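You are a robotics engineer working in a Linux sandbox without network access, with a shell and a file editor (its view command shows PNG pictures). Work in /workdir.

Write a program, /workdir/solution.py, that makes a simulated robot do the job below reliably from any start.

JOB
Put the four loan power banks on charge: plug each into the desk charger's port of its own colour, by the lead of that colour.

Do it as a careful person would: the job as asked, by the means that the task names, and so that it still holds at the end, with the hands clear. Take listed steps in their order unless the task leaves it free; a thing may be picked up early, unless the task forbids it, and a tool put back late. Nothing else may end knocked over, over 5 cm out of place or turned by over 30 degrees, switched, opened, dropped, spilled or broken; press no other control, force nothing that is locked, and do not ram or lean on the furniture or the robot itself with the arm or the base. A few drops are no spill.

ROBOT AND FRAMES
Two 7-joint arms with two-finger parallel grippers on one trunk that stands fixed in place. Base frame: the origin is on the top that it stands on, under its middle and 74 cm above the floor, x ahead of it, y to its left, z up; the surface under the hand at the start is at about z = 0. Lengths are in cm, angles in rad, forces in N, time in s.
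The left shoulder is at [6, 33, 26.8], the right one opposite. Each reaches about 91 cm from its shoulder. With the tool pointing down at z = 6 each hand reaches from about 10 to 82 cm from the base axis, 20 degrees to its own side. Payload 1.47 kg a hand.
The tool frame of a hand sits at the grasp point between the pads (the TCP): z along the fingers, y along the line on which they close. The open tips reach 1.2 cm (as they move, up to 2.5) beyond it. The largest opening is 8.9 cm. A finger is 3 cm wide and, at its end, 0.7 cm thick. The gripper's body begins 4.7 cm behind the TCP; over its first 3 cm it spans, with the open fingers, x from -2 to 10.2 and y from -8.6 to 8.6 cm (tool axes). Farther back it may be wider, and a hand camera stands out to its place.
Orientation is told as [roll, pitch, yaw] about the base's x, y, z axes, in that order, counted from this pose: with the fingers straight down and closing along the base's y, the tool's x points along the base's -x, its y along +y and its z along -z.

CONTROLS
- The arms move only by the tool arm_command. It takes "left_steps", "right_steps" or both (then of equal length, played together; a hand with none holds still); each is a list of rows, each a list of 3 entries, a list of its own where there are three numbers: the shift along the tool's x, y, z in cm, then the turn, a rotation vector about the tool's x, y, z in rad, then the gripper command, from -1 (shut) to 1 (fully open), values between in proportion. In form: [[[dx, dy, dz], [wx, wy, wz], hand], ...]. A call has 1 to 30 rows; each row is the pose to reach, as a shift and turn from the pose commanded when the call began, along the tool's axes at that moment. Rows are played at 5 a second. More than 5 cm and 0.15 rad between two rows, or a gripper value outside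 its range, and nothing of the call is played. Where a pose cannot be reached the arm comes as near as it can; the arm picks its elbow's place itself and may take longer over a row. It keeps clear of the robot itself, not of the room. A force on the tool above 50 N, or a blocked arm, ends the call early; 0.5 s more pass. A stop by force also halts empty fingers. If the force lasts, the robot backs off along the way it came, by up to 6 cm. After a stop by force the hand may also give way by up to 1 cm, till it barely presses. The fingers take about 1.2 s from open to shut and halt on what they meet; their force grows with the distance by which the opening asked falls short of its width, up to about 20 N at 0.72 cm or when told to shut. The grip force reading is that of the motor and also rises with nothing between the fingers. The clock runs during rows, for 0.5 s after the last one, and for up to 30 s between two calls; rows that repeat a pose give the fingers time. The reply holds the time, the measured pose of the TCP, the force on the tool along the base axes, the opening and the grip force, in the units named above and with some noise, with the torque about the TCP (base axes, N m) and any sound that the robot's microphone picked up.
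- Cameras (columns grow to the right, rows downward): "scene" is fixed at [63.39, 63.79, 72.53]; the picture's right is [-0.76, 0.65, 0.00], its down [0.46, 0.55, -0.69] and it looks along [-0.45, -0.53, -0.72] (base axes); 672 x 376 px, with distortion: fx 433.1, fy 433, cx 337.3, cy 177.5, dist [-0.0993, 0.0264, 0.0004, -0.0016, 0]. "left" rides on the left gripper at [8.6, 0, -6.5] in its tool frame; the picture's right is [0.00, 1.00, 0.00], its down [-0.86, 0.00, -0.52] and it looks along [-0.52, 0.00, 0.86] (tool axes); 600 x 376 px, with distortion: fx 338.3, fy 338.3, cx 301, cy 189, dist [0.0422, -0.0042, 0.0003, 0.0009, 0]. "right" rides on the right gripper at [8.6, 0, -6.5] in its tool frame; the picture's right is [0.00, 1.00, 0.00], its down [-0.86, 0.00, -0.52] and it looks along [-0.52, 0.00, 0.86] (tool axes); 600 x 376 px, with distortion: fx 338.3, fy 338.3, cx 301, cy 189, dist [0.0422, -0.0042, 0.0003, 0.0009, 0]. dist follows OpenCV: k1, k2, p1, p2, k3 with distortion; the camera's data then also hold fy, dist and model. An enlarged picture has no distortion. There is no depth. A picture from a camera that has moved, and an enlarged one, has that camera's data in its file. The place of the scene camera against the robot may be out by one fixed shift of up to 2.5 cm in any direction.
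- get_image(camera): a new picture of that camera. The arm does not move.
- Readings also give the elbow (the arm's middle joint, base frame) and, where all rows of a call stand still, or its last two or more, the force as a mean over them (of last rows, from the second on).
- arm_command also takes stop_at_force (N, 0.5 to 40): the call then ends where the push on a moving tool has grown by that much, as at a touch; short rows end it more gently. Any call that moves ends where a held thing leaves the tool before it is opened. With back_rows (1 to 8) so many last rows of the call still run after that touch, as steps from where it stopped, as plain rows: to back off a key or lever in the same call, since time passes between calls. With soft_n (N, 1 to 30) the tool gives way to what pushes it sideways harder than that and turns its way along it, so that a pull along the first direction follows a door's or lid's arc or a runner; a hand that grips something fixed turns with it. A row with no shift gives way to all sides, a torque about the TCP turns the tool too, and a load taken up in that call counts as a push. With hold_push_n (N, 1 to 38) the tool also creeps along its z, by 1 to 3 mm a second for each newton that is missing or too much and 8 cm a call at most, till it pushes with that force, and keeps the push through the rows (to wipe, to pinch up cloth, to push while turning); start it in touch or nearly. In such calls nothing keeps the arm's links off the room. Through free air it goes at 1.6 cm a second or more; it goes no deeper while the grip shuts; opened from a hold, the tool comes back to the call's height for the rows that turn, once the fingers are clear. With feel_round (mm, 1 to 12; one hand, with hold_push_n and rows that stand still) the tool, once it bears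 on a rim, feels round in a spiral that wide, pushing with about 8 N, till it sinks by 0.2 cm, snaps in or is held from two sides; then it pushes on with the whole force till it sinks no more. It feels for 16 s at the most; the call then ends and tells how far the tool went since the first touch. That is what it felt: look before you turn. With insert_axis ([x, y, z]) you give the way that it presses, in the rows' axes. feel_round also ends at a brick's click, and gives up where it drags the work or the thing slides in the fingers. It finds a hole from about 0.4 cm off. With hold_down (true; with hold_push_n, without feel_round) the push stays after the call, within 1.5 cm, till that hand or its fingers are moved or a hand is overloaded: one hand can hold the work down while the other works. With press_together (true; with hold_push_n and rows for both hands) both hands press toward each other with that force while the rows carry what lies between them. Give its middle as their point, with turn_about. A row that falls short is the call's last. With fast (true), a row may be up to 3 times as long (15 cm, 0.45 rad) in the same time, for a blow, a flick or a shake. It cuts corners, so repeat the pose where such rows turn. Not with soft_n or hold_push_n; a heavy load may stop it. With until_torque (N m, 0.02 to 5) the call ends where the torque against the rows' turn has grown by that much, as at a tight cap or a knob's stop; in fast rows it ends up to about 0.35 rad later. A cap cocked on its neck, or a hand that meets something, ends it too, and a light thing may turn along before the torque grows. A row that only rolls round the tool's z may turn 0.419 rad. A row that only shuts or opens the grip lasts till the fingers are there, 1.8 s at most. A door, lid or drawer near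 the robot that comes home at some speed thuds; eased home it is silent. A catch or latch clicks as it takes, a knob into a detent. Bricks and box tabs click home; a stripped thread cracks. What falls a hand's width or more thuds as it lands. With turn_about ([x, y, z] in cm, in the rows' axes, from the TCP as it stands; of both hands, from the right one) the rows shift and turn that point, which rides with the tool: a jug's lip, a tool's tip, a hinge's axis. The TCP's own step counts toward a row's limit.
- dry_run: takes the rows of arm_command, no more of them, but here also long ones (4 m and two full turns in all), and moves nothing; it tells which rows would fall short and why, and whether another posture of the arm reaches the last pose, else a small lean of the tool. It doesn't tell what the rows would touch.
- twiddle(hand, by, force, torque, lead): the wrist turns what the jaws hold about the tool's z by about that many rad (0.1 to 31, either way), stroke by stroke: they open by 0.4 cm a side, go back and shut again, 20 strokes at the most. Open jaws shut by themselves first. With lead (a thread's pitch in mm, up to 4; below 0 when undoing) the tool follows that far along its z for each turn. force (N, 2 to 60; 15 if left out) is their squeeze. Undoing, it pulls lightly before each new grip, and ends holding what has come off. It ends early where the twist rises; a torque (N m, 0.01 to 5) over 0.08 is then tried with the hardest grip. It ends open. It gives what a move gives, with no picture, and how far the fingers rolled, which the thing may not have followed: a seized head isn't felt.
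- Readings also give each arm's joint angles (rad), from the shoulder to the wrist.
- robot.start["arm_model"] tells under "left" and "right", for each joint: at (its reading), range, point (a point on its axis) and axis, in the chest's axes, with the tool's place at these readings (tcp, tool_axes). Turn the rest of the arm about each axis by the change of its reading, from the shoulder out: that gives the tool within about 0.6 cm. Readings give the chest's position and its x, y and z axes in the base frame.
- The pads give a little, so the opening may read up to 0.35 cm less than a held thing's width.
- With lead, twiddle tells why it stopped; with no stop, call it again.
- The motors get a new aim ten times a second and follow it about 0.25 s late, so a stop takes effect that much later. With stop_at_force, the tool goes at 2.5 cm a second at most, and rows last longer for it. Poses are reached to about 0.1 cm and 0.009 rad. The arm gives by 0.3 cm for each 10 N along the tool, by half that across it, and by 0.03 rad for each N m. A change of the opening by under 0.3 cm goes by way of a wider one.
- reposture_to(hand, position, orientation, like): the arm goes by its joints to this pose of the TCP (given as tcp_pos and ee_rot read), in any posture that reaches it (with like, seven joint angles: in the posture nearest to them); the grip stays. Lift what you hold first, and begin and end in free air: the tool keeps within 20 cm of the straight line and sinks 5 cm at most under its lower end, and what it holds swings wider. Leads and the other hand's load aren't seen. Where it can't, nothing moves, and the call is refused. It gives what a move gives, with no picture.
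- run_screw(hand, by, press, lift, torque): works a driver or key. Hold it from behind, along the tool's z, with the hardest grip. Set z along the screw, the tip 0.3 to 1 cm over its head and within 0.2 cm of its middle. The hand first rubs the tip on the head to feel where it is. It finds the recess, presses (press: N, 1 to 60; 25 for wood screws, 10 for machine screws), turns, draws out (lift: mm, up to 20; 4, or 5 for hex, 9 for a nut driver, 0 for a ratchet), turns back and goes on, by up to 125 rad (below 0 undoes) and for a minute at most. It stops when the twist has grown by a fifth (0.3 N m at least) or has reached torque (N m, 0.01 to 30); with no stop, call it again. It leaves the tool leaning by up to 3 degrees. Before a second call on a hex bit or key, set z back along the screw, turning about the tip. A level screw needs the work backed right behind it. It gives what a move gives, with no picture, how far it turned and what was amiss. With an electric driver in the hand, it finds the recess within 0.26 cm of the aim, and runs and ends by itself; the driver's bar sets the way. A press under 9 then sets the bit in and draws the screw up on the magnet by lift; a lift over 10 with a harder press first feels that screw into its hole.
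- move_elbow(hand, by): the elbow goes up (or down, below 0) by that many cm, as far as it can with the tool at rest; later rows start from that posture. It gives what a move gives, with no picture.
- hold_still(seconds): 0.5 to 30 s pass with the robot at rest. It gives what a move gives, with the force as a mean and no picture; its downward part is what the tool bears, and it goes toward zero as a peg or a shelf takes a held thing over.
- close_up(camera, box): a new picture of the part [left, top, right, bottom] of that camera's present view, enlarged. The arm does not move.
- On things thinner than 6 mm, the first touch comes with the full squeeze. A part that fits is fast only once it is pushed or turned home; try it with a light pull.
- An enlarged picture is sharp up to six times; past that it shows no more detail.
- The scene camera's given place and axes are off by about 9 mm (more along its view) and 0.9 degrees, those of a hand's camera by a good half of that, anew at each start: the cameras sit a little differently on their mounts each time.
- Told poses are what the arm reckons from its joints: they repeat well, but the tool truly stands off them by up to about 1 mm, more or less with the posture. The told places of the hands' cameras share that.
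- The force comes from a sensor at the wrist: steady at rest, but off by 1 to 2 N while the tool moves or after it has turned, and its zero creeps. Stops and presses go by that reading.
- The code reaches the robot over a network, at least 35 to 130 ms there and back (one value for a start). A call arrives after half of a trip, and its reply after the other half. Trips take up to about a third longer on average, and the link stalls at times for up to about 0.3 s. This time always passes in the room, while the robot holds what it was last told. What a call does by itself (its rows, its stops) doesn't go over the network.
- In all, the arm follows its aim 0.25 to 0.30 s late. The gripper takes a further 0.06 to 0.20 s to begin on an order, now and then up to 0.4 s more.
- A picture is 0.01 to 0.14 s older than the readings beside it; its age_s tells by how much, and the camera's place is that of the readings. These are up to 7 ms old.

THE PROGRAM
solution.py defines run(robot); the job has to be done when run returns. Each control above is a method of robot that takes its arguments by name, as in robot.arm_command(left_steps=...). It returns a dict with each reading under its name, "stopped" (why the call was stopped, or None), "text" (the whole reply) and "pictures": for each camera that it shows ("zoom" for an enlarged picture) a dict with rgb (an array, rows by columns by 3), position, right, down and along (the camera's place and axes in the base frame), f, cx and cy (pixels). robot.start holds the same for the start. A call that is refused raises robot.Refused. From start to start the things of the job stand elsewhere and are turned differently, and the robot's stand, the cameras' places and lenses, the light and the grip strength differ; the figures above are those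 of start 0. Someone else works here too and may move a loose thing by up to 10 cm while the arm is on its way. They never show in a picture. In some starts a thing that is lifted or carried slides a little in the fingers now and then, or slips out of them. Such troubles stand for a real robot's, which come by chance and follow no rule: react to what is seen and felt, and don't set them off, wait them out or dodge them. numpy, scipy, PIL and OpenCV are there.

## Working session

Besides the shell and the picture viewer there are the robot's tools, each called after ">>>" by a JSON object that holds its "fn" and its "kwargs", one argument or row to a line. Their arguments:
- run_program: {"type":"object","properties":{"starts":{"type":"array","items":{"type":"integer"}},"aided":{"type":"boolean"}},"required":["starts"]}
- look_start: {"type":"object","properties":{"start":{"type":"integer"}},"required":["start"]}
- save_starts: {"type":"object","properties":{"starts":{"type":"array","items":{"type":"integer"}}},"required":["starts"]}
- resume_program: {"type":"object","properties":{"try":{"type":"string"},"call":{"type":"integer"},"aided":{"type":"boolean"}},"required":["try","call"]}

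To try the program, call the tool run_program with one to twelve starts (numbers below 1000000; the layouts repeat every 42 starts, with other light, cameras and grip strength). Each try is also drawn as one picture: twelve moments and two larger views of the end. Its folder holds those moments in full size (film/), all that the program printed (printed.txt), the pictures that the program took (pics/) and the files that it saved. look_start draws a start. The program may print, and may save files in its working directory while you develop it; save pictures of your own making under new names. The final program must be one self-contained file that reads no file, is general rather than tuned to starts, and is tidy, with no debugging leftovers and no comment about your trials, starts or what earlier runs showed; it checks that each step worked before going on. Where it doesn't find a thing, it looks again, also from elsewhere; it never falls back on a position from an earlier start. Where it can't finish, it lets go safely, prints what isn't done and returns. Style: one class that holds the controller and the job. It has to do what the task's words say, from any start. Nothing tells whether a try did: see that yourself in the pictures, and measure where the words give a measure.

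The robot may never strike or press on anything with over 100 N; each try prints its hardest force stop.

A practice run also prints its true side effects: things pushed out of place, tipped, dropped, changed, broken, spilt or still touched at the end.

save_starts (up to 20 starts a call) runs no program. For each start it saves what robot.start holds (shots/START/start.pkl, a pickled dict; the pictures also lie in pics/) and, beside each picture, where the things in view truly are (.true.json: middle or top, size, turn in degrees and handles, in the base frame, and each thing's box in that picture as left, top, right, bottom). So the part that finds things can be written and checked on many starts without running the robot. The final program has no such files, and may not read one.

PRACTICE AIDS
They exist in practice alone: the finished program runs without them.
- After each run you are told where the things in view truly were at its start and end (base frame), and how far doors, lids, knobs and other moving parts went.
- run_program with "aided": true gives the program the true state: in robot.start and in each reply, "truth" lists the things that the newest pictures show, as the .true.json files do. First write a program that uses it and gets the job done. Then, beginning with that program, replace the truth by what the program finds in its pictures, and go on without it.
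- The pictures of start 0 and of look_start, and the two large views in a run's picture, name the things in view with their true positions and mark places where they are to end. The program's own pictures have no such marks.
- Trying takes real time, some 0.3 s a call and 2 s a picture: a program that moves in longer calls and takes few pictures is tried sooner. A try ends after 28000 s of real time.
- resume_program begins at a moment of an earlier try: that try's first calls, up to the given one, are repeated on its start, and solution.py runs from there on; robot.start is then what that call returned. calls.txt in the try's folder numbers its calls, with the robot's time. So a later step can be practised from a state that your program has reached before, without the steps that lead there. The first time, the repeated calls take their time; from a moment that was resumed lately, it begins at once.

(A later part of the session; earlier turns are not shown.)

```bash
cd /workdir && cat src/a_vision.py
```

```text
"""Put four power banks on charge, each by the lead and charger port of its colour.

The printed patches of the charger locate the rack and calibrate the hand
cameras. Each plug is then found on the desk, gripped by its sides, measured in
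the fingers and pushed into its port until it snaps. Lengths are in cm.
"""
from collections import Counter, defaultdict
from functools import partial
from itertools import combinations, product
from operator import attrgetter, itemgetter
from types import SimpleNamespace

import cv2
import numpy as np
from scipy import ndimage
from scipy.optimize import least_squares
from scipy.spatial import cKDTree
from scipy.spatial.transform import Rotation

SIDE = {"left": 1, "right": -1}
OTHER = {"left": "right", "right": "left"}

# Log ratios (red to green, blue to green) of white, and of each colour against it.
WHITE = (0.02, -0.04)
HUES = {"red": (1.0, -0.13), "yellow": (0.2, -1.45), "green": (-0.76, -0.54), "blue": (-0.56, 0.58)}

# Half sizes of a plug's body, the length of its metal shell, and the half
# sizes of the dark mouth of the port that takes it.
PLUGS = {
    "wide": SimpleNamespace(half=np.array([1.3, 0.8, 0.45]), shell=1.2, mouth=(0.66, 0.28)),
    "small": SimpleNamespace(half=np.array([1.2, 0.65, 0.4]), shell=0.7, mouth=(0.478, 0.18)),
}
MATE = {"wide": "small", "small": "wide"}
ROUNDING = 0.2
SLEEVE_RADIUS = 0.28
CORD_WIDTH = 0.28
LEAD_SPAN = 30.0        # how far apart a lead's plugs get without a pull on the cord
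RIM = 0.08
SKEW = (0.1, 0.055)     # pitch and yaw beyond which a plug sits askew in its port
CORNERS = np.array(list(product((-1, 1), repeat=3)))

# The rack, in a frame at the middle of the charger's row of ports, x inward.
PORT_HEIGHT = 4.2
CHARGER_PORTS = (np.arange(4) - 1.5) * 3.4
BANK_PORTS = (-23.5, -14.5, 14.5, 23.5)
PATCH_HALF_WIDTH = 1.3
TOP_PATCH_X = (0.395, 2.385)
TOP_PATCH_Z = 1.613
FRONT_PATCH_X = 0.04
FRONT_PATCH_TOP = 1.28
RACK_PLAN = ((0.0, 16.0), (-29.4, 29.4))
PAINTED_BOX = ((-0.15, 16.0), (-27.5, 27.5), (-1.35, 1.75))
# Front, half width and top of the charger, the row of banks, the base and the clamps.
RACK_BLOCKS = ((0.0, 7.6, 1.6), (0.0, 27.3, 1.2), (0.5, 29.4, -1.2), (6.0, 28.8, 1.9))

# The hand, in a frame at the TCP: x away from its camera, z up the fingers.
TO_TOOL = np.diag([-1.0, 1.0, -1.0])
CAMERA_PLACE = np.array([-8.6, 0.0, 6.5])
CAMERA_AXIS = np.array([0.517, 0.0, -0.856])
FINGER_REACH = 2.53
FINGER_HALF_WIDTH = 1.6
# Heights above the fingertips, and how thick a finger with its linkage is there.
FINGER_PROFILE = ((0.0, 1.0, 4.5, 5.3, 5.8, 7.1), (0.75, 1.4, 1.4, 2.15, 2.85, 5.2))
FULL_OPENING = 8.89
GRIP_PLAY = 1.1         # the fingers come down this much wider than a plug
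CORD_OPENING = 2.1
PORT_OPENING = 2.5      # as far as the plugs in the next ports let the fingers open
DESK_GRIP = 2.62        # height of the TCP with the fingertips just off the desk
GRIP_DEPTH = 2.2        # a held plug's axis lies this far below the TCP
OVERHANG = 0.45         # and its body juts out of the fingers by this much
# Grips, as shifts along a plug: the one for plugging in, then by its nose and by its rear.
GRIP_SHIFTS = (0.0, 2.2, -1.25)
PAD_GIVE = 0.1          # by which a held plug gives way when its tip meets something
HANDOVER_GAP = 0.3      # between the fingers of two hands that hold one plug

REACH = (19.0, 68.0)    # of an upright hand at desk level, from its shoulder
ELBOW_HELP = 0.5        # rad by which the elbow may extend the wrist's range
ARM_GIVE = 0.07         # cm of extra travel for each newton that a push is to reach
SWING_HEIGHT = 16.0
HOVER_HEIGHT = 11.0
CARRY_HEIGHT = 8.8
HANDOVER_PLACE = (-11.5, 7.3)       # x and z in the rack's frame
TOWING_LANE = -23.5     # x in the rack's frame
CORD_ZONE = 10.0        # a plugged-in cord hangs above the desk this far out from its port
STANDOFF = 2.3          # from plug tip to port while the grip is measured
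LOOKOUTS = ((-6, 20), (-13, 7), (1, 33), (1, 7))    # in the rack's frame, to a hand's own side
ATTEMPTS = 10           # at one lead in a row
PATIENCE = 3            # of them may fail
ROUNDS = 4
# Sideways and upward offsets at which a port is tried, in turn.
PROBES = ((0, 0.07), (0, 0.07), (0, 0.3), (0, -0.15), (0.13, 0.1), (-0.13, 0.1))


def turn(angles):
    """Rotation matrix of [roll, pitch, yaw]."""
    return Rotation.from_euler("xyz", angles).as_matrix()


def placed(pose, points):
    """Points given in the frame of a pose [x, y, z, roll, pitch, yaw], in the base frame."""
    return np.asarray(points, float) @ turn(pose[3:]).T + pose[:3]


def within(pose, points):
    """Points given in the base frame, in the frame of a pose."""
    return (np.asarray(points, float) - pose[:3]) @ turn(pose[3:])


def wrapped(angle):
    return (angle + np.pi) % (2 * np.pi) - np.pi


def unit(vectors):
    return vectors / np.linalg.norm(vectors, axis=-1, keepdims=True)


# ---------------------------------------------------------------- cameras

def make_view(picture, mount, white):
    """A picture with its camera model, corrected for mount error and colour cast."""
    left, _, right = np.linalg.svd([picture["right"], picture["down"], picture["along"]])
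    rgb = np.asarray(picture["rgb"], np.float32)
    view = SimpleNamespace(
        rgb=rgb, size=np.array(rgb.shape[1::-1]),
        chroma=chroma(cv2.GaussianBlur(rgb, (0, 0), 0.8)) - np.float32(white),
        told_origin=np.array(picture["position"], float), told_axes=left @ right,
        focal=np.array([picture["f"], picture.get("fy", picture["f"])], float),
        centre=np.array([picture["cx"], picture["cy"]], float),
        dist=np.array(picture.get("dist", np.zeros(5)), float))
    return remount(view, mount)


def remount(view, mount):
    """Apply a mount error: a shift and a rotation vector in the camera's axes."""
    view.origin = view.told_origin + mount[:3] @ view.told_axes
    view.axes = Rotation.from_rotvec(mount[3:]).as_matrix() @ view.told_axes
    return view


def project(view, points):
    seen = (np.asarray(points, float) - view.origin) @ view.axes.T
    depth = np.maximum(seen[..., 2], 0.5)
    x, y = seen[..., 0] / depth, seen[..., 1] / depth
    k1, k2, p1, p2, k3 = view.dist
    r = np.minimum(x * x + y * y, 2.0)
    gain = 1 + r * (k1 + r * (k2 + r * k3))
    bent = np.stack([x * gain + 2 * p1 * x * y + p2 * (r + 2 * x * x),
                     y * gain + 2 * p2 * x * y + p1 * (r + 2 * y * y)], -1)
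    return bent * view.focal + view.centre


def on_level(view, pixels, height):
    """Where the rays through the pixels meet a level plane."""
    (fx, fy), (cx, cy) = view.focal, view.centre
    matrix = np.array([[fx, 0, cx], [0, fy, cy], [0, 0, 1]])
    flat = cv2.undistortPoints(np.array(pixels, float).reshape(-1, 1, 2), matrix, view.dist)[:, 0]
    rays = np.c_[flat, np.ones(len(flat))] @ view.axes
    return view.origin + rays * ((height - view.origin[2]) / np.minimum(rays[:, 2:], -0.05))


def scale_at(view, point):
    """Pixels per cm at a point."""
    return view.focal[0] / max((point - view.origin) @ view.axes[2], 1.0)


def in_picture(view, pixels, margin=2):
    return ((pixels > margin) & (pixels < view.size - 1 - margin)).all(-1)


def sample(image, pixels):
    pixels = np.asarray(pixels, np.float32)
    grid = pixels.reshape(len(pixels), -1, 2)
    values = cv2.remap(image, grid, None, cv2.INTER_LINEAR, borderMode=cv2.BORDER_REPLICATE)
    return values.reshape(pixels.shape[:-1] + image.shape[2:])


def chroma(rgb):
    logs = np.log(rgb + 8)
    return logs[..., ::2] - logs[..., 1:2]


def tint(view, colour):
    """Per pixel, about 1 on the colour and 0 or less on anything else."""
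    a, b = HUES[colour]
    u, v = view.chroma[..., 0], view.chroma[..., 1]
    return (u * a + v * b - np.abs(u * b - v * a)) / (a * a + b * b)


def colour_mask(view, colour, level=0.38):
    return (tint(view, colour) > level).astype(np.uint8)


def colour_at(view, points):
    """The colour that the picture shows at these points, or None."""
    pixels = project(view, points)
    if not in_picture(view, pixels).all():
        return None
    strength = {colour: np.median(sample(tint(view, colour), pixels)) for colour in HUES}
    best = max(strength, key=strength.get)
    return best if strength[best] > 0.25 else None


def blank_out(mask, view, points):
    """Clear the part of a mask that the convex hull of some points covers."""
    pixels = project(view, points[(points - view.origin) @ view.axes[2] > 1])
    if len(pixels):
        cv2.fillConvexPoly(mask, cv2.convexHull(np.round(pixels).astype(np.int32)), 0)


# ---------------------------------------------------------------- the rack

def top_patches():
    return np.array([(np.mean(TOP_PATCH_X), y, TOP_PATCH_Z) for y in CHARGER_PORTS])


def solid_patches(view, colour):
    """The level place and the pixel of each spot of a colour that is shaped like a top patch."""
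    _, labels, stats, centres = cv2.connectedComponentsWithStats(colour_mask(view, colour))
    for index in np.flatnonzero(stats[1:, 4] >= 20) + 1:
        rows, columns = np.nonzero(labels == index)
        hull = cv2.convexHull(np.c_[columns, rows])[:, 0]
        outline = on_level(view, hull, PORT_HEIGHT + TOP_PATCH_Z)
        middle, sides, _ = cv2.minAreaRect(outline[:, :2].astype(np.float32))
        solid = stats[index, 4] > 0.95 * cv2.contourArea(hull)
        if solid and 1.5 < min(sides) < 2.7 and 2.0 < max(sides) < 3.3:
            yield np.array(middle), centres[index]


def find_charger(view):
    """Rough rack pose and port colours, or None. Cords may lie over two of the four patches."""
    spots = sorted((place for colour in HUES for place, _ in solid_patches(view, colour)),
                   key=lambda place: place[1])
    for first, second in sorted(combinations(spots, 2), key=lambda pair: pair[0][1] - pair[1][1]):
        across = second - first
        for start, end in combinations(top_patches(), 2):
            if abs(np.linalg.norm(across) - np.linalg.norm(end - start)) < 0.5:
                pose = np.array([0, 0, PORT_HEIGHT, 0, 0, np.arctan2(-across[0], across[1])])
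                pose[:2] = (first + second - placed(pose, start + end)[:2]) / 2
                colours = [colour_at(view, placed(pose, patch + CORNERS * [0.6, 0.8, 0]))
                           for patch in top_patches()]
                if set(colours) == set(HUES):
                    return pose, colours
    return None


def patch_centres(view, rack, colours):
    """Pairs of a top patch's middle (rack frame) and its pixel."""
    return [(patch, pixel) for colour, patch in zip(colours, top_patches())
            for place, pixel in solid_patches(view, colour)
            if np.linalg.norm(place - placed(rack, patch)[:2]) < 2]


def charger_edges():
    """Points on the borders of the charger's patches and the borders' directions."""
    near, far = TOP_PATCH_X
    lines = []
    for y in CHARGER_PORTS:
        sides = (y - PATCH_HALF_WIDTH, y + PATCH_HALF_WIDTH)
        for x, z in ((near, TOP_PATCH_Z), (far, TOP_PATCH_Z), (FRONT_PATCH_X, FRONT_PATCH_TOP)):
            lines.append([(x, side, z) for side in sides])
        for side in sides:
            lines.append([(near, side, TOP_PATCH_Z), (far, side, TOP_PATCH_Z)])
            lines.append([(FRONT_PATCH_X, side, -0.8), (FRONT_PATCH_X, side, FRONT_PATCH_TOP)])
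    start, end = np.array(lines).transpose(1, 0, 2)
    shares = np.linspace(0.15, 0.85, 5)
    points = np.concatenate([start + share * (end - start) for share in shares])
    return points, np.tile(unit(end - start), (len(shares), 1))


def find_edges(view, points, directions, reach):
    """The strongest edge across each model edge: pixels, normals and which are valid."""
    pixels = project(view, points)
    along = unit(project(view, points + 0.01 * directions) - pixels)
    normals = along[:, ::-1] * [1, -1]
    offsets = np.arange(-reach - 2, reach + 2.01, 0.25)
    scan = pixels[:, None] + offsets[:, None] * normals[:, None]
    profile = np.mean([sample(view.rgb, scan + k * along[:, None]) for k in (-1, 0, 1)], axis=0)
    slope = np.linalg.norm(ndimage.gaussian_filter1d(profile, 3, axis=1, order=1), axis=2)
    peak = slope[:, 8:-8].argmax(1) + 8
    before, top, after = (slope[np.arange(len(peak)), peak + k] for k in (-1, 0, 1))
    fine = 0.5 * (before - after) / np.minimum(before - 2 * top + after, -1e-6)
    shift = offsets[peak] + 0.25 * np.clip(fine, -1, 1)
    valid = (top > 1.5) & (top >= before) & (top >= after) & in_picture(view, pixels, reach + 3)
    return pixels + shift[:, None] * normals, normals, valid


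def fit_charger(views, rack, colours):
    """Mount error of a camera and pose of the rack from several views, or None."""
    def pose_of(x):
        return np.r_[x[6:9], 0, 0, x[9]]

    def priors(x):
        return np.r_[x[:3] / 1.0, x[3:6] / 0.02, (x[8] - PORT_HEIGHT) / 0.1]

    def centre_errors(x):
        return np.concatenate([project(remount(view, x[:6]), placed(pose_of(x), patch)) - pixel
                               for view, patch, pixel in centres] + [priors(x)])

    def edge_points(x, index):
        return placed(pose_of(x), points) + x[10 + 3 * index:13 + 3 * index]

    def edge_errors(x):
        errors = []
        for index, (view, (pixels, normals, valid)) in enumerate(zip(views, found)):
            offsets = project(remount(view, x[:6]), edge_points(x, index)) - pixels
            errors.append((offsets * normals).sum(1)[valid])
        return np.concatenate(errors + [0.3 * priors(x), x[10:] / 0.07])

    centres = [(view, *pair) for view in views for pair in patch_centres(view, rack, colours)]
    if len(centres) < 9:
        return None
    x = least_squares(centre_errors, np.r_[np.zeros(6), rack[:3], rack[5]], loss="soft_l1", f_scale=2).x
    # Each view gets a small shift of its own, for the arm's error in that posture.
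    x = np.r_[x, np.zeros(3 * len(views))]
    points, directions = charger_edges()
    for reach in (4, 2):
        found = [find_edges(remount(view, x[:6]), edge_points(x, index),
                            directions @ turn(pose_of(x)[3:]).T, reach)
                 for index, view in enumerate(views)]
        fit = least_squares(edge_errors, x, loss="soft_l1", f_scale=0.4, x_scale="jac", max_nfev=20)
        x = fit.x
    if np.median(np.abs(fit.fun)) > 0.35 or len(fit.fun) < 0.6 * len(points) * len(views):
        return None
    return x[:6], pose_of(x)


def find_port(view, port, kind, reach):
    """Refine a port's pose within its face by the grey rim round its mouth, or None."""
    cell = 0.01
    mouth = np.array(PLUGS[kind].mouth)

    def grid(margin):
        counts = np.round((mouth + margin) / cell).astype(int)
        return np.meshgrid(*(np.arange(-n, n + 1) * cell for n in counts), indexing="ij")

    y, z = grid(2.5 * RIM)
    outside = np.maximum(np.abs(y) - mouth[0], np.abs(z) - mouth[1])
    template = cv2.GaussianBlur(np.float32((outside > 0) & (outside <= RIM)), (0, 0), 1.5)
    y, z = grid(2.5 * RIM + reach)
    face = sample(view.rgb, project(view, placed(port, np.stack([0 * y, y, z], -1))))
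    grey = cv2.GaussianBlur(face, (0, 0), 1.0).min(2)
    ridges = cv2.morphologyEx(grey, cv2.MORPH_TOPHAT, np.ones((17, 17), np.uint8))
    match = cv2.matchTemplate(np.sqrt(ridges + 2), template, cv2.TM_CCOEFF_NORMED)
    best = np.array(np.unravel_index(match.argmax(), match.shape))
    shift = (best - (np.array(match.shape) - 1) / 2) * cell
    note("port match", match.max(), shift)  #DBG
    if match.max() < 0.4 or np.abs(shift).max() > reach - cell:
        return None
    return np.r_[placed(port, [0, *shift]), port[3:]]


# ---------------------------------------------------------------- plugs

def distance_field(mask):
    """Pixels to the border of a mask, negative inside."""
    inside = cv2.distanceTransform(mask, cv2.DIST_L2, 5)
    outside = cv2.distanceTransform(1 - mask, cv2.DIST_L2, 5)
    field = np.clip(np.where(mask > 0, 0.5 - inside, outside - 0.5), -500, 500)
    return cv2.GaussianBlur(field.astype(np.float32), (0, 0), 1.0)


def plug_outline(view, pose, kind):
    """Points (plug frame) on the outline that a plug's body and sleeve show to a camera."""
    half = PLUGS[kind].half
    eye = within(pose, view.origin)
    core = CORNERS * (half - ROUNDING)
    ring = core[cv2.convexHull(np.float32(project(view, placed(pose, core))), returnPoints=False)[:, 0]]
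    edges = np.roll(ring, -1, 0) - ring
    normals = unit(np.cross(ring - eye, edges))
    normals *= np.sign((normals * ring).sum(1))[:, None]
    body = [ring + ROUNDING * unit(normals + np.roll(normals, 1, 0))]
    for corner, edge, normal in zip(ring, edges, normals):
        count = int(np.linalg.norm(np.cross(edge, unit(eye))) / 0.25) + 1
        body.append(corner + np.outer((np.arange(count) + 0.5) / count, edge) + ROUNDING * normal)
    body = np.concatenate(body)

    axis = np.outer(-half[0] - np.arange(0, 1.3, 0.15), [1, 0, 0])
    miss = np.linalg.norm(np.cross(unit(body - eye)[:, None], axis - eye), axis=2).min(1)
    flank = SLEEVE_RADIUS * unit(np.cross([1, 0, 0], eye))
    sleeve = np.concatenate([axis[1:7] + flank, axis[1:7] - flank])
    beyond_body = ((sleeve[:, None] - ring) * normals).sum(2).max(1) > ROUNDING + 0.1
    return np.concatenate([body[miss > SLEEVE_RADIUS + 0.12], sleeve[beyond_body]])


def outline_errors(view, field, pose, outline):
    """How far, in cm, each outline point lies from the border of the plug's colour."""
    pixels = project(view, placed(pose, outline))
    errors = ndimage.map_coordinates(field, pixels.T[::-1], float, order=1, mode="nearest")
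    return errors / scale_at(view, pose[:3])


def fit_outline(sights, kind, pose_of, start, spread):
    """Fit the parameters of pose_of to (view, field) pairs; gives them and the mean misfit.

    spread tells how far each parameter is expected to lie from its start.
    """
    def misfits(x):
        pose = pose_of(x)
        return np.concatenate([outline_errors(view, field, pose, outline)
                               for (view, field), outline in zip(sights, outlines)])

    def errors(x):
        scaled = misfits(x) / tolerance
        return np.r_[np.sign(scaled) * np.sqrt(np.log1p(scaled ** 2)), (x - start) / spread]

    x = start = np.array(start, float)
    for tolerance in (0.1, 0.03):
        outlines = [plug_outline(view, pose_of(x), kind) for view, _ in sights]
        x = least_squares(errors, x, max_nfev=25, ftol=1e-3).x
    return x, np.minimum(np.abs(misfits(x)), 0.15).mean()


def lying_height(kind, roll):
    half = PLUGS[kind].half
    return half[1] * abs(np.sin(roll)) + half[2] * abs(np.cos(roll))


def desk_map(view, mask, low, high, cell, height):
    """A mask as seen from straight above, and the place of each of its cells."""
    x, y = np.meshgrid(*(np.arange(a, b, cell) for a, b in zip(low, high)), indexing="ij")
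    places = np.stack([x, y, np.full_like(x, height)], -1)
    pixels = project(view, places)
    return ((sample(np.float32(mask), pixels) > 0.5) & in_picture(view, pixels)).astype(np.uint8), places


def thick_spots(top, places, cell):
    """Places where a lead is thicker than its cord, the thickest first."""
    depth = cv2.GaussianBlur(cv2.distanceTransform(top, cv2.DIST_L2, 5) * cell, (0, 0), 0.35 / cell)
    spots = []
    while depth.max() > 0.15 and len(spots) < 6:
        spot = places[np.unravel_index(depth.argmax(), depth.shape)]
        depth[np.linalg.norm(places - spot, axis=2) < 1.8] = 0
        spots.append(spot)
    return spots


def recognise_plug(view, mask, spot, kinds):
    """Misfit, kind and pose of the lying plug that best explains the colour round a spot."""
    cell = 0.08
    top, places = desk_map(view, mask, spot[:2] - 3.6, spot[:2] + 3.6, cell, 0.5)
    count = int(2.6 / cell)
    x, y = np.mgrid[-count:count + 1, -count:count + 1] * cell
    matches = []
    for yaw in np.arange(-np.pi, np.pi, np.pi / 18):
        ahead, aside = x * np.cos(yaw) + y * np.sin(yaw), np.abs(y * np.cos(yaw) - x * np.sin(yaw))
        shape = (np.abs(ahead) < 1.25) & (aside < 0.7) | (ahead < 0) & (aside < SLEEVE_RADIUS)
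        template = np.where(shape, 1, -0.6) * ((ahead > -2.4) & (ahead < 2.0) & (aside < 1.2))
        match = cv2.matchTemplate(np.float32(top), np.float32(template), cv2.TM_CCORR)
        row, column = np.unravel_index(match.argmax(), match.shape)
        matches.append((match.max(), *places[row + count, column + count, :2], yaw))
    best = max(matches)
    rival = max(match for match in matches if abs(wrapped(match[3] - best[3])) > 0.8)

    sights = [(view, distance_field(mask))]
    fits = []
    for match, kind, roll in product((best, rival), kinds, (0, np.pi / 2)):
        def pose_of(x):
            return np.array([x[0], x[1], lying_height(kind, roll), roll, 0, x[2]])
        x, misfit = fit_outline(sights, kind, pose_of, match[1:], np.ones(3))
        fits.append((misfit, kind, pose_of(x)))
    note("recognise", [(p[1][0], int(p[2][3]), round(float(p[0]), 3)) for p in fits])  #DBG
    # A plug seldom stands on its edge, so that has to fit clearly better.
    return min(fits, key=lambda fit: fit[0] + 0.01 * fit[2][3])


def measure_plug(sights, plug, kind):
    """Full pose and misfit of a plug, taken to be of a kind, from (view, field) pairs.

    Its cord may have rolled it, and may hold it anywhere on the line along which it was first seen.
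    """
    fit = partial(fit_outline, sights, kind, np.array)
    upward = np.r_[(plug.eye - plug.pose[:3]) / plug.eye[2], 0, 0, 0]
    pose, _ = min((fit(plug.pose + rise * upward, [1, 1, 0.5, 0.03 + 0.1 * rise, 0.06 + 0.2 * rise, 1])
                   for rise in (0, 0.8, 1.8, 3.0)), key=itemgetter(1))
    fits = [fit(np.r_[pose[:3], roll, pose[4:]], [1, 1, 0.5, 0.08, 0.06, 1])
            for roll in np.arange(-1, 3) * np.pi / 4]
    note("rolls", [(round(float(m), 3), round(float(p[3]), 2)) for p, m in fits])  #DBG
    return min(fits, key=itemgetter(1))


def fit_hold(view, hand_pose, colour, kind, expected, felt=False):
    """Place (hand frame) and pitch of a held plug from its front and rear edges, or None.

    One camera cannot tell how far away the plug is: that is kept as expected or,
    if the plug's forward place was felt, follows from it.
    """
    cell = 0.01
    half = PLUGS[kind].half
    eye = within(hand_pose, view.origin)
    ray = unit((expected[:3] - eye) * [1, 0, 1])
    across = np.cross(ray, [0, 1, 0])
    forward, sideways = np.arange(-2.2, 2.2, cell), np.arange(-1.3, 1.3, cell)
    plane = expected[:3] * [1, 0, 1] + forward[:, None, None] * across + sideways[:, None] * [0, 1, 0]
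    image = sample(tint(view, colour), project(view, placed(hand_pose, plane)))
    aside = np.abs(sideways)
    level = np.median(image[np.ix_(np.abs(forward) < 0.8, aside < 0.3)])
    image = np.clip(image / np.clip(level, 0.3, 1), 0, 1)

    def borders(places, rising, falling, least, most):
        rise, fall = (np.convolve(profile, np.repeat([1, 0, -1], [6, 1, 6]) / 6, "valid")
                      for profile in (rising, -falling))
        places = places[6:-6]
        span = places - places[:, None]
        strength = np.outer(rise.clip(0), fall.clip(0)) * ((span > least) & (span < most))
        return places[list(np.unravel_index(strength.argmax(), strength.shape))], strength.max()

    shoulders = image[:, aside < half[1]].mean(1) * half[1] / (half[1] - SLEEVE_RADIUS)
    spine = image[:, aside < 0.3].mean(1)
    # Colour that sets in again farther ahead belongs to the rack.
    spine[np.cumsum((forward > 0.3) & (spine < 0.1)) > 0] = 0
    shoulders, spine = ndimage.grey_closing([shoulders, spine], (1, 25))    # bridges highlights
    ends, strength = borders(forward, shoulders, spine, half[0], 2.2 * half[0])
    sleeve = image[np.abs(forward - ends[0] + 0.15) < 0.1].mean(0)
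    flanks, _ = borders(sideways, sleeve, sleeve, 1.4 * SLEEVE_RADIUS, 2.6 * SLEEVE_RADIUS)
    # The fingers centre the plug, so a sideways offset is believed only in part.
    middle = 0.65 * np.clip(flanks.mean(), -0.2, 0.2)
    note("edges", ends, middle, strength)  #DBG
    if strength < 0.08:
        return None

    def hold_of(x):
        place = expected[:3] + x[0] * (np.array([0, 0, 1]) if felt else across)
        return np.array([place[0], middle, place[2], x[1]])

    def errors(x):
        corner = turn([0, x[1], 0]) @ ((half - ROUNDING) * [1, 0, 1]) + ROUNDING * across
        sight = hold_of(x)[:3] + [-corner, corner] - eye
        return sight @ across / (sight @ ray) * ((expected[:3] - eye) @ ray) - ends

    return hold_of(least_squares(errors, np.zeros(2)).x)


def bare_shell(view, port, colour, kind):
    """How much of a plug's shell shows in front of its port; infinite if the port is empty."""
    half = PLUGS[kind].half
    out = np.arange(0.15, 2 * half[0] - 0.15, 0.05)
    pixels = project(view, placed(port, [[(-x, y, half[2]) for y in (-0.15, 0, 0.15)] for x in out]))
    shows = {name: np.median(sample(tint(view, name), pixels), axis=1) > 0.25 for name in HUES}
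    covered = np.any(list(shows.values()), axis=0)
    if not shows[colour].any() or covered[out > PLUGS[kind].shell].mean() < 0.7:
        return np.inf
    return np.max(out[~covered & (out < PLUGS[kind].shell)], initial=0)
```

```bash
cd /workdir && sed -n 1,520p src/b_job.py
```

```text
def make_plug(colour, kind, pose, **more):
    return SimpleNamespace(colour=colour, kind=kind, key=(colour, kind), pose=pose, **more)


def on_edge(plug):
    return bool(abs(np.sin(plug.pose[3])) > 0.58)


def plug_corners(pose, kind, margin=0.0):
    """Corners of a box round a plug's body and sleeve."""
    return placed(pose, CORNERS * (PLUGS[kind].half + [0.5, 0, 0] + margin) - [0.5, 0, 0])


def seated_pose(port, kind):
    return np.r_[placed(port, [-PLUGS[kind].half[0], 0, 0]), port[3:]]


def judge_seat(views, port, colour, kind):
    """The pose of the plug in a port, or None if there is none, and whether it is home."""
    half, sights = PLUGS[kind].half, []
    for view in views:
        mask = colour_mask(view, colour)
        blank_out(mask, view, placed(port, CORNERS * [2, 5, 0] + [2, 0, half[2]]))
        sights.append((view, distance_field(mask)))

    def pose_of(x):
        angles = port[3:] + [0, *x[3:]]
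        return np.r_[placed(port, x[:3]) - turn(angles) @ [half[0], 0, 0], angles]

    x, misfit = min((fit_outline(sights, kind, pose_of, [-gap, 0, 0, 0, 0], [0.5, 0.1, 0.1, 0.2, 0.2])
                     for gap in (0, 0.5)), key=itemgetter(1))
    gap = min(bare_shell(view, port, colour, kind) for view in views)
    for view in views:  #DBG
        note("check", colour, kind, gap, x, misfit, view=view, plug=(pose_of(x), kind), data=port)  #DBG
    if misfit > 0.08:
        # Other cords hide too much of its outline.
        return (pose_of([-gap, 0, 0, 0, 0]) if np.isfinite(gap) else None), gap < 0.17
    return pose_of(x), x[0] > -0.18


# ---------------------------------------------------------------- grips

def usual_hold(kind):
    """Place (hand frame) and pitch of a plug that was gripped as intended."""
    return np.array([FINGER_HALF_WIDTH + OVERHANG - PLUGS[kind].half[0], 0, -GRIP_DEPTH, 0])


def held_pose(hand_pose, hold):
    angles = Rotation.from_matrix(turn(hand_pose[3:]) @ turn([0, hold[3], 0])).as_euler("xyz")
    return np.r_[placed(hand_pose, hold[:3]), angles]


def hand_pose_at(port, kind, hold, depth, aside=0.0, up=0.0):
    """The hand's pose that lines a held plug up with a port, its tip that deep in it."""
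    shape = PLUGS[kind]
    angles = np.array([0, -hold[3], port[5]])
    middle = placed(port, [depth - shape.shell - shape.half[0], aside, up])
    return np.r_[middle - turn(angles) @ hold[:3], angles]


def standoff_pose(port, kind, hold):
    """The hand's pose before a port in which its camera sees the held plug apart from the rack."""
    return hand_pose_at(port, kind, hold, -STANDOFF - 6 * np.clip(hold[3], 0, 0.35))


def at_height(pose, height):
    return np.r_[pose[:2], height, pose[3:]]


def upright(pose, height):
    return np.r_[pose[:2], height, 0, 0, pose[5]]


def drawn_back(pose, distance):
    return np.r_[placed(pose, [-0.1 * distance, 0, distance]), pose[3:]]


def grip_pose(plug, shift=0.0, half_turns=0):
    """The hand's pose for gripping a plug, rolled square to it as far as the desk leaves room."""
    roll = wrapped(2 * plug.pose[3] - np.pi * on_edge(plug)) / 2 * (-1) ** half_turns
    most = np.clip((plug.pose[2] - 0.3) / 2, 0, 0.3) if abs(roll) > 0.25 else 0
    angles = np.array([np.clip(roll, -most, most), 0, plug.pose[5] + np.pi * half_turns])
    hold = usual_hold(plug.kind)[:3] + [-shift, 0, 0.35 * on_edge(plug)]
    pose = np.r_[plug.pose[:3] - turn(angles) @ hold, angles]
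    return at_height(pose, max(pose[2], DESK_GRIP + 1.8 * abs(angles[0])))


def grip_opening(plug):
    """How far the fingers are open as they come down on a plug."""
    return 2 * lying_height(plug.kind, plug.pose[3] + np.pi / 2) + GRIP_PLAY


def make_grip(hand, plug, pose, direct=False, slack=0.0):
    """A way to take a plug: direct if it goes in without being laid down, by its cord if there is slack."""
    return SimpleNamespace(hand=hand, plug=plug, pose=pose, direct=direct, slack=slack)


def relay_grips(plug, shift):
    """The grips at one spot of a plug: by either hand, with its wrist wound either way."""
    return [make_grip(hand, plug, grip_pose(plug, shift, turns)) for hand, turns in product(SIDE, (-2, 0, 2))]


def direct_grips(plug):
    """The grips for plugging in. A plug on its edge is taken from the front, to be handed over."""
    passed_on = on_edge(plug)
    shift = GRIP_SHIFTS[-1 if passed_on else 0]
    return [make_grip(hand, plug, grip_pose(plug, shift, turns + SIDE[hand] * passed_on), direct=True)
            for hand, turns in product(SIDE, (-2, 0, 2))]


def cord_pose(points, place):
    """The hand's pose for gripping a cord at a place; None unless it runs straight and single there."""
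    piece = points[np.linalg.norm(points[:, :2] - place[:2], axis=1) < 2, :2]
    if len(piece) < 20:
        return None
    spreads, axes = np.linalg.eigh(np.cov(piece.T))
    if spreads[0] > 0.04 or spreads[1] < 0.8:
        return None
    return np.r_[piece.mean(0), DESK_GRIP, 0, 0, np.arctan2(axes[1, 1], axes[0, 1])]


def entanglement(pose, opening, cords, colour):
    """How fingers that come down at a pose meet the other cords, and how that of one colour.

    Each is 2 if they get it between them, 1 if they tread on it, and else 0.
    """
    levels = {}
    for name, points in cords.items():
        x, y, _ = np.abs(within(upright(pose, 0), points)).T
        levels[name] = sum(np.count_nonzero((x < FINGER_HALF_WIDTH) & (y < opening / 2 + margin)) > 5
                           for margin in (0.15, FINGER_PROFILE[1][0]))
    own = levels.pop(colour)
    return max(levels.values()), own


class ChargingJob:
    """The controller and the job. A step that fails raises RuntimeError with the reason."""

    def __init__(self, robot):
        self.robot = robot
        self.failures = (RuntimeError, ValueError, robot.Refused)
        self.reading = robot.start
        self.heard = ""
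        self.shoulder = {hand: np.array(robot.start["arm_model"][hand]["point"][0][:2]) for hand in SIDE}
        self.aim = {hand: self.measured(hand) for hand in SIDE}
        self.opening = {hand: FULL_OPENING for hand in SIDE}
        self.mount = {hand: np.zeros(6) for hand in SIDE}
        self.white = {hand: WHITE for hand in SIDE}
        self.rack = None
        self.rack_seen_by = {}
        self.ports = {}         # (colour, kind): the port's place along the rack
        self.last_seen = {}     # (colour, kind): where the plug lay
        self.cords = {}         # colour: desk points that the lead covered in the last overview
        self.bad_places = defaultdict(list)     # (colour, kind): where the plug lay awkwardly
        self.seated = set()
        self.squared = set()    # plugs that were set straight in their ports, and may lean within the play
        self.served = set()     # colours that have had their turn in this round
        self.loose = {}         # (colour, kind): pose of a plug that is not home in its port
        self.goes = Counter()                   # (colour, kind): how often the plug was gone for
        self.misses = Counter()                 # (colour, kind): failed goes since the last good one
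        self.held = None        # the grip, while a lead is in the fingers

    # ------------------------------------------------------------ arms

    def bearing(self, hand, place):
        away = place[:2] - self.shoulder[hand]
        return np.arctan2(away[1], away[0])

    def radius(self, hand, place):
        return np.linalg.norm(place[:2] - self.shoulder[hand])

    def measured(self, hand):
        """The hand's pose, its yaw counted on through full turns as the wrist is wound."""
        pose = np.r_[self.reading[f"{hand}_tcp_pos"], self.reading[f"{hand}_ee_rot"]]
        wound = self.bearing(hand, pose) + SIDE[hand] * (self.reading[f"{hand}_joint angles"][6] + np.pi)
        pose[5] = wound + wrapped(pose[5] - wound)
        return pose

    def wrist_room(self, hand, pose):
        """How far the wrist is from the end of its range; below 0 the elbow has to help."""
        wound = SIDE[hand] * (pose[5] - self.bearing(hand, pose))
        return min(wound, 2 * np.pi - wound)

    def strain(self, hand, pose):
        """How awkward an upright pose is for an arm; infinite where it is out of reach."""
        radius, room = self.radius(hand, pose), self.wrist_room(hand, pose)
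        if not REACH[0] < radius < REACH[1] or room < -ELBOW_HELP:
            return np.inf
        return 2 * max(0, 0.15 - room) + max(0, radius - 58) / 10 + max(0, 24 - radius) / 5

    def rows(self, hand, poses):
        start, rows = self.aim[hand], []
        tool = turn(start[3:]) @ TO_TOOL
        grip = float(np.clip(2 * self.opening[hand] / FULL_OPENING - 1, -1, 1))
        for pose in poses:
            vector = Rotation.from_matrix(tool.T @ turn(pose[3:]) @ TO_TOOL).as_rotvec()
            if abs(pose[5] - start[5]) > np.pi:
                vector -= 2 * np.pi * unit(vector)
            rows.append([((pose[:3] - start[:3]) @ tool).tolist(), vector.tolist(), grip])
        return {f"{hand}_steps": rows}

    def reachable(self, hand, poses):
        return "fall short" not in self.robot.dry_run(**self.rows(hand, poses))["text"]

    def play(self, hand, poses, **options):
        """Play one call's rows and keep track of the commanded pose; True if all were reached."""
        start = self.aim[hand]
        self.reading = self.robot.arm_command(**self.rows(hand, poses), **options)
        self.heard += str(self.reading.get("heard", ""))
        stopped, now = self.reading["stopped"], self.measured(hand)
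        if not stopped and "out of reach" not in self.reading["text"]:
            self.aim[hand] = poses[-1].copy()
            return True
        if stopped and "row's line" in stopped:
            path = np.concatenate([np.linspace(a, b, 40) for a, b in zip([start] + poses, poses)])
            now = path[np.linalg.norm((path - now) * [1, 1, 1, 3, 3, 3], axis=1).argmin()]
        self.aim[hand] = now
        return False

    def move(self, hand, *waypoints, step=4.0, force=None):
        """Go through waypoints in straight lines; False if stopped, as at the given force."""
        poses = [self.aim[hand]]
        for goal in waypoints:
            change = goal - poses[-1]
            count = max(np.linalg.norm(change[:3]) / step, np.abs(change[3:]).sum() / 0.145)
            poses.extend(np.linspace(poses[-1], goal, int(np.ceil(count - 1e-6)) + 1)[1:])
        poses = poses[1:] + poses[-1:]
        options = {"stop_at_force": force} if force else {}
        return all(self.play(hand, poses[i:i + 30], **options) for i in range(0, len(poses), 30))

    def glide(self, hand, *waypoints, step=4.0, force=None):
        """A move through free air, which has to get there."""
        if not self.move(hand, *waypoints, step=step, force=force):
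            raise RuntimeError(f"the {hand} hand did not get through: "
                               f"{self.reading['stopped'] or 'out of reach'}")
        drift = self.measured(hand) - self.aim[hand]
        self.aim[hand] += drift if np.abs(drift[:3]).max() > 0.3 else 0.3 * drift

    def set_grip(self, hand, opening):
        """Open or shut the fingers in place; gives the opening that they came to."""
        self.opening[hand] = opening
        self.play(hand, [self.aim[hand]] * 2)
        return self.reading[f"{hand}_opening"]

    def route(self, hand, start, goal, via=()):
        """Waypoints to a goal that turn the wrist evenly and keep off the arm's own base."""
        corners = np.array([start[:2], *via, goal[:2]])
        along = np.r_[0, np.cumsum(np.linalg.norm(np.diff(corners, axis=0), axis=1) + 0.01)]
        wound = [pose[5] - self.bearing(hand, pose) for pose in (start, goal)]
        nearest = min(self.radius(hand, start), self.radius(hand, goal), 24)
        count = int(max(along[-1] / 12, abs(goal[5] - start[5]) / 1.2)) + 1
        waypoints = []
        for gone in np.union1d(along, np.linspace(0, along[-1], count + 1)):
            share = gone / along[-1]
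            pose = start + share * (goal - start)
            pose[:2] = [np.interp(gone, along, corners[:, axis]) for axis in (0, 1)]
            away = pose[:2] - self.shoulder[hand]
            pose[:2] += unit(away) * max(0, nearest - np.linalg.norm(away))
            pose[5] = self.bearing(hand, pose) + wound[0] + share * (wound[1] - wound[0])
            waypoints.append(pose)
        return waypoints

    def rise(self, hand):
        """Take the empty hand clear of the desk; at a slant if a joint's end is in the way."""
        goal = upright(self.aim[hand], SWING_HEIGHT)
        outward = np.r_[unit(goal[:2] - self.shoulder[hand]), 0, 0, 0, 0]
        for slant in (0, 5, -5):
            if self.aim[hand][2] < SWING_HEIGHT - 1:
                self.move(hand, goal + slant * outward, step=2.5)
        if self.aim[hand][2] < HOVER_HEIGHT - 1:
            raise RuntimeError(f"the {hand} hand cannot be raised")

    def swing(self, hand, goal):
        """Take the empty hand high over the desk to a pose; the elbow leans only to help the wrist."""
        self.rise(hand)
        bearing = self.bearing(hand, goal)
        wrist = SIDE[hand] * (goal[5] - bearing) - np.pi
        lean = np.sign(wrist) * (self.wrist_room(hand, goal) < 0.25)
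        posture = [-SIDE[hand] * bearing - 1.2 * lean, -0.3, 1.2 * lean, 2.2, 0.3 * lean, 1.2,
                   np.clip(wrist, -2.8, 2.8)]
        self.reading = self.robot.reposture_to(
            hand=hand, position=goal[:3].tolist(), orientation=wrapped(goal[3:]).tolist(),
            like=[float(angle) for angle in posture])
        self.aim[hand] = self.measured(hand)
        if self.reading["stopped"]:
            raise RuntimeError(f"the {hand} arm did not get through: {self.reading['stopped']}")

    def park(self, hand):
        rest = np.r_[self.shoulder[hand] + [24, 11 * SIDE[hand]], 32, 0, 0, 0.7 * SIDE[hand]]
        if np.abs(self.aim[hand] - rest).max() > 0.5:
            self.swing(hand, rest)

    def travel(self, hand, goal, opening):
        """Park the other hand, then swing this one to a pose and set its fingers."""
        self.park(OTHER[hand])
        if np.abs((self.aim[hand] - goal) * [1, 1, 1, 10, 10, 10]).max() > 0.3:
            self.swing(hand, at_height(goal, max(goal[2], SWING_HEIGHT)))
        if goal[2] < SWING_HEIGHT or opening != self.opening[hand]:
            self.opening[hand] = opening
            self.glide(hand, goal)

    # ------------------------------------------------------------ looking

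    def look(self, hand):
        picture = self.robot.get_image(camera=hand)["pictures"][hand]
        return make_view(picture, self.mount[hand], self.white[hand])

    def zoom(self, hand, points):
        """An enlarged picture of the part of the present view that holds these points."""
        pose = self.measured(hand)
        right, along = turn(pose[3:]) @ [0, 1, 0], turn(pose[3:]) @ CAMERA_AXIS
        view = make_view(dict(self.robot.start["pictures"][hand], position=placed(pose, CAMERA_PLACE),
                              right=right, down=np.cross(along, right), along=along),
                         self.mount[hand], WHITE)
        pixels = project(view, points)
        half = np.clip((np.ptp(pixels, axis=0) / view.size).max(), 1 / 6, 1) * view.size / 2
        middle = np.clip((pixels.min(0) + pixels.max(0)) / 2, half, view.size - half)
        box = np.round(np.r_[middle - half, middle + half]).astype(int).tolist()
        picture = self.robot.close_up(camera=hand, box=box)["pictures"]["zoom"]
        return make_view(picture, self.mount[hand], self.white[hand])

    def face(self, hand, point, angles, distance):
        """Point the open hand's camera at a place from a distance."""
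        pose = np.r_[point - turn(angles) @ (CAMERA_PLACE + distance * CAMERA_AXIS), angles]
        self.travel(hand, pose, FULL_OPENING)

    def lead_mask(self, view, colour):
        """The pixels of a lead, without the rack and the plugs that sit in it."""
        mask = colour_mask(view, colour)
        box = placed(self.rack, list(product(*(np.linspace(*span, 8) for span in PAINTED_BOX))))
        blank_out(mask, view, box)
        for key in self.seated:
            blank_out(mask, view, plug_corners(seated_pose(self.port(*key), key[1]), key[1], 0.25))
        return mask

    def lead_points(self, view, colour):
        """The points of the desk that a lead covers."""
        pixels = np.argwhere(self.lead_mask(view, colour))[:, ::-1]
        return on_level(view, pixels, 0.2) if len(pixels) else np.empty((0, 3))

    # ------------------------------------------------------------ the rack

    def port(self, colour, kind, hand=None):
        rack = self.rack_seen_by.get(hand, self.rack)
        return np.r_[placed(rack, [0, self.ports[colour, kind], 0]), rack[3:]]

    def rack_views(self):
        """Pictures in which to look for the charger, from one place after another."""
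        for hand in SIDE:
            yield make_view(self.robot.start["pictures"][hand], self.mount[hand], WHITE)
        for (x, y, z), hand in product(((37, 4, 26), (46, 12, 28), (30, 20, 28)), SIDE):
            self.travel(hand, np.array([x, y * SIDE[hand], z, 0, 0, 0.0]), FULL_OPENING)
            yield self.look(hand)

    def calibrate(self, hand, colours):
        """Measure a camera's mount error and the rack's pose on the charger's patches."""
        side, views = SIDE[hand], []
        front = placed(self.rack, list(product((-1, 3.5), (-7.8, 7.8), (-1, 2))))
        for distance in (22, 25):
            for angles in ((0, 0, 0), (-0.35, -0.1, 0.1 * side), (0, -0.45, -0.2 * side),
                           (0.35, -0.1, 0.1 * side), (0, -0.15, 0.7 * side)):
                self.face(hand, front.mean(0), self.rack[3:] + angles, distance)
                views.append(self.zoom(hand, front))
            fit = fit_charger(views, self.rack, colours)
            if fit:
                self.mount[hand], self.rack_seen_by[hand] = fit
                gaps = placed(fit[1], (top_patches()[1:] + top_patches()[:-1]) / 2)
                self.white[hand] = np.median([chroma(sample(view.rgb, project(view, gaps)))
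                                              for view in views], axis=(0, 1))
                note("calibrated", hand, *fit, self.white[hand])  #DBG
                return
        raise RuntimeError(f"the {hand} camera could not be calibrated on the charger")

    def read_banks(self, hand):
        """Read the colours of the banks on a hand's side of the charger."""
        places = [y for y in BANK_PORTS if y * SIDE[hand] > 0]
        for pitch in (0, -0.3, 0.3):
            self.face(hand, placed(self.rack, [0, 15 * SIDE[hand], 0]), self.rack[3:] + [0, pitch, 0], 26)
            view = self.look(hand)
            colours = [colour_at(view, placed(self.rack, [(1.2, y + aside, 1.2) for aside in range(-2, 3)]))
                       for y in places]
            if None not in colours:
                self.ports.update({(colour, "small"): y for colour, y in zip(colours, places)})
                return
        raise RuntimeError("the colours of the banks could not be made out")

    def survey(self):
        """Find the rack, calibrate both cameras and see where ports and plugs are."""
        found = next(filter(None, map(find_charger, self.rack_views())), None)
        if not found:
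            raise RuntimeError("the charger was not found")
        self.rack, colours = found
        self.ports.update({(colour, "wide"): y for colour, y in zip(colours, CHARGER_PORTS)})
        for hand in reversed(SIDE):
            self.calibrate(hand, colours)
            self.rack = np.mean(list(self.rack_seen_by.values()), axis=0)
            self.read_banks(hand)
            _, view = next(self.overviews(self.shoulder[hand]))
            for colour in HUES:
                self.plugs_in_sight(hand, view, colour)
        if len(self.ports) < len(HUES) * len(PLUGS):
            raise RuntimeError("not every colour has a bank")

    # ------------------------------------------------------------ finding plugs

    def overview(self, hand, place):
        """Look down on the desk from above a place and note where the leads lie."""
        yaw = SIDE[hand] * max(0, SIDE[hand] * self.bearing(hand, place))
        self.travel(hand, np.r_[place[:2], 33, 0, 0.4, yaw], 0.4)
        view = self.look(hand)
        self.cords = {colour: self.lead_points(view, colour) for colour in HUES}
        return view

    def overviews(self, place):
        """(hand, overview) from one point after another, on the side of a place first."""
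        sides = sorted(SIDE, key=lambda hand: SIDE[hand] * (self.rack[1] - place[1]))
        for (x, y), hand in product(LOOKOUTS, sides):
            yield hand, self.overview(hand, placed(self.rack, [x, y * SIDE[hand], 0]))

    def unplugged(self, colour):
        return [kind for kind in PLUGS if (colour, kind) not in self.seated]

    def expected_place(self, colour, kind):
        if (colour, kind) in self.seated:
            return self.port(colour, kind)[:3]
        return self.last_seen.get((colour, kind), self.port(colour, kind)[:3])

    def sighting(self, view, colour, kind, pose, misfit):
        """A plug as a picture shows it, with the points beside it that each cord covers."""
        cords = {}
        for name in HUES:
            mask = self.lead_mask(view, name)
            if name == colour:
                blank_out(mask, view, plug_corners(pose, kind, 0.12))
                blank_out(mask, view, placed(pose, CORNERS * [4, 0.6, 0.6] - [4, 0, 0]))
            top, places = desk_map(view, mask, pose[:2] - 4.5, pose[:2] + 4.5, 0.1, pose[2])
            cords[name] = places[top > 0]
        return make_plug(colour, kind, pose, misfit=misfit, eye=view.origin, cords=cords)

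    def plugs_in_sight(self, hand, view, colour):
        """The unplugged plugs of a lead in an overview, each made sure of in an enlarged picture."""
        cell, found = 0.12, {}
        wanted = self.unplugged(colour)
        top, places = desk_map(view, self.lead_mask(view, colour), (4, view.origin[1] - 45),
                               (75, view.origin[1] + 45), cell, 0.5)
        for spot in thick_spots(top, places, cell):
            close = self.zoom(hand, spot + CORNERS * [3.2, 3.2, 0])
            misfit, kind, pose = recognise_plug(close, self.lead_mask(close, colour), spot, wanted)
            note("spot", colour, spot, kind, pose, misfit, view=close, plug=(pose, kind))  #DBG
            if misfit < (found[kind].misfit if kind in found else 0.065):
                found[kind] = self.sighting(close, colour, kind, pose, misfit)
                self.last_seen[colour, kind] = pose[:3]
            if sum(plug.misfit < 0.04 for plug in found.values()) == len(wanted):
                break
        return list(found.values())

    def search(self, colour, place):
        """A lead's unplugged plugs, as the first overview that shows any has them."""
        for hand, view in self.overviews(place):
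            found = self.plugs_in_sight(hand, view, colour)
            if found:
                return found
        return []

    def inspect(self, hand, plug):
        """Measure the plug under a hand from both its sides and from above."""
        above, poses = upright(self.aim[hand], HOVER_HEIGHT), []
        for aside in (-7.5, 7.5):
            place = placed(above, [1.5, aside, 0])
            pose = np.r_[place, 0, 0, above[5] + self.bearing(hand, place) - self.bearing(hand, above)]
            if np.isfinite(self.strain(hand, pose)) and self.reachable(hand, [*poses, pose, above]):
                poses.append(pose)
        sights = []
        for pose in (*poses, above):
            self.move(hand, pose)
            view = self.zoom(hand, plug_corners(plug.pose, plug.kind, 1.5))
            sights.append((view, distance_field(self.lead_mask(view, plug.colour))))
        plug = min((self.sighting(view, plug.colour, kind, *measure_plug(sights, plug, kind))
                    for kind in self.unplugged(plug.colour)), key=attrgetter("misfit"))
        for view, _ in sights:  #DBG
            note("inspect", *plug.key, plug.pose, plug.misfit, view=view, plug=(plug.pose, plug.kind), points=plug.cords)  #DBG
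        if plug.misfit > 0.065:
            raise RuntimeError("the plug does not lie as it was seen")
        return plug

    # ------------------------------------------------------------ planning

    def rack_distance(self, points):
        """Level distance from the rack of the nearest of these points."""
        local = within(self.rack, points).reshape(-1, 3)[:, :2]
        return np.linalg.norm(local - np.clip(local, *np.transpose(RACK_PLAN)), axis=1).min()

    def fits(self, pose, opening):
        """Whether the fingers keep off the rack, the plugs that sit in it and their stiff cord ends."""
        rims = [np.linspace((front, side * half, top), end, 60) for front, half, top in RACK_BLOCKS
                for side in (-1, 1) for end in ((front, 0, top), (RACK_PLAN[0][1], side * half, top))]
        points = [placed(self.rack, np.concatenate(rims))]
        top = [*product((-1, 0, 1), (-1, 1), [1]), *product((-2, -3, -4), (-0.5, 0.5), [0])]
        for colour, kind in self.seated:
            points.append(placed(seated_pose(self.port(colour, kind), kind), top * PLUGS[kind].half))
        x, y, z = within(pose, np.concatenate(points)).T
        half_span = opening / 2 + np.interp(z + FINGER_REACH, *FINGER_PROFILE)
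        return np.maximum(np.abs(x) - FINGER_HALF_WIDTH, np.abs(y) - half_span).min() > 0.2

    def fate(self, colour, kind, place):
        """Whether a plug is left hard to get at once its mate has gone in, and how far it is dragged."""
        port = self.port(colour, MATE[kind])
        toward = placed(port, [-CORD_ZONE, 0, -PORT_HEIGHT]) - place
        drag = max(0, np.linalg.norm(toward) - LEAD_SPAN)
        trail = np.linspace(place, place + unit(toward) * drag, 10)
        x, y, _ = within(port, trail[-1])
        return bool(drag > 2 and self.rack_distance(trail) < 7 or x > -CORD_ZONE and abs(y) < 6), drag

    def passes_mate(self, plug):
        """Whether the way to its port takes a plug past its mate, which twists the cord."""
        way = self.port(*plug.key)[1] - plug.pose[1]
        ahead = np.sign(way) * (self.expected_place(plug.colour, MATE[plug.kind])[1] - plug.pose[1])
        return 4 < ahead < abs(way)
```

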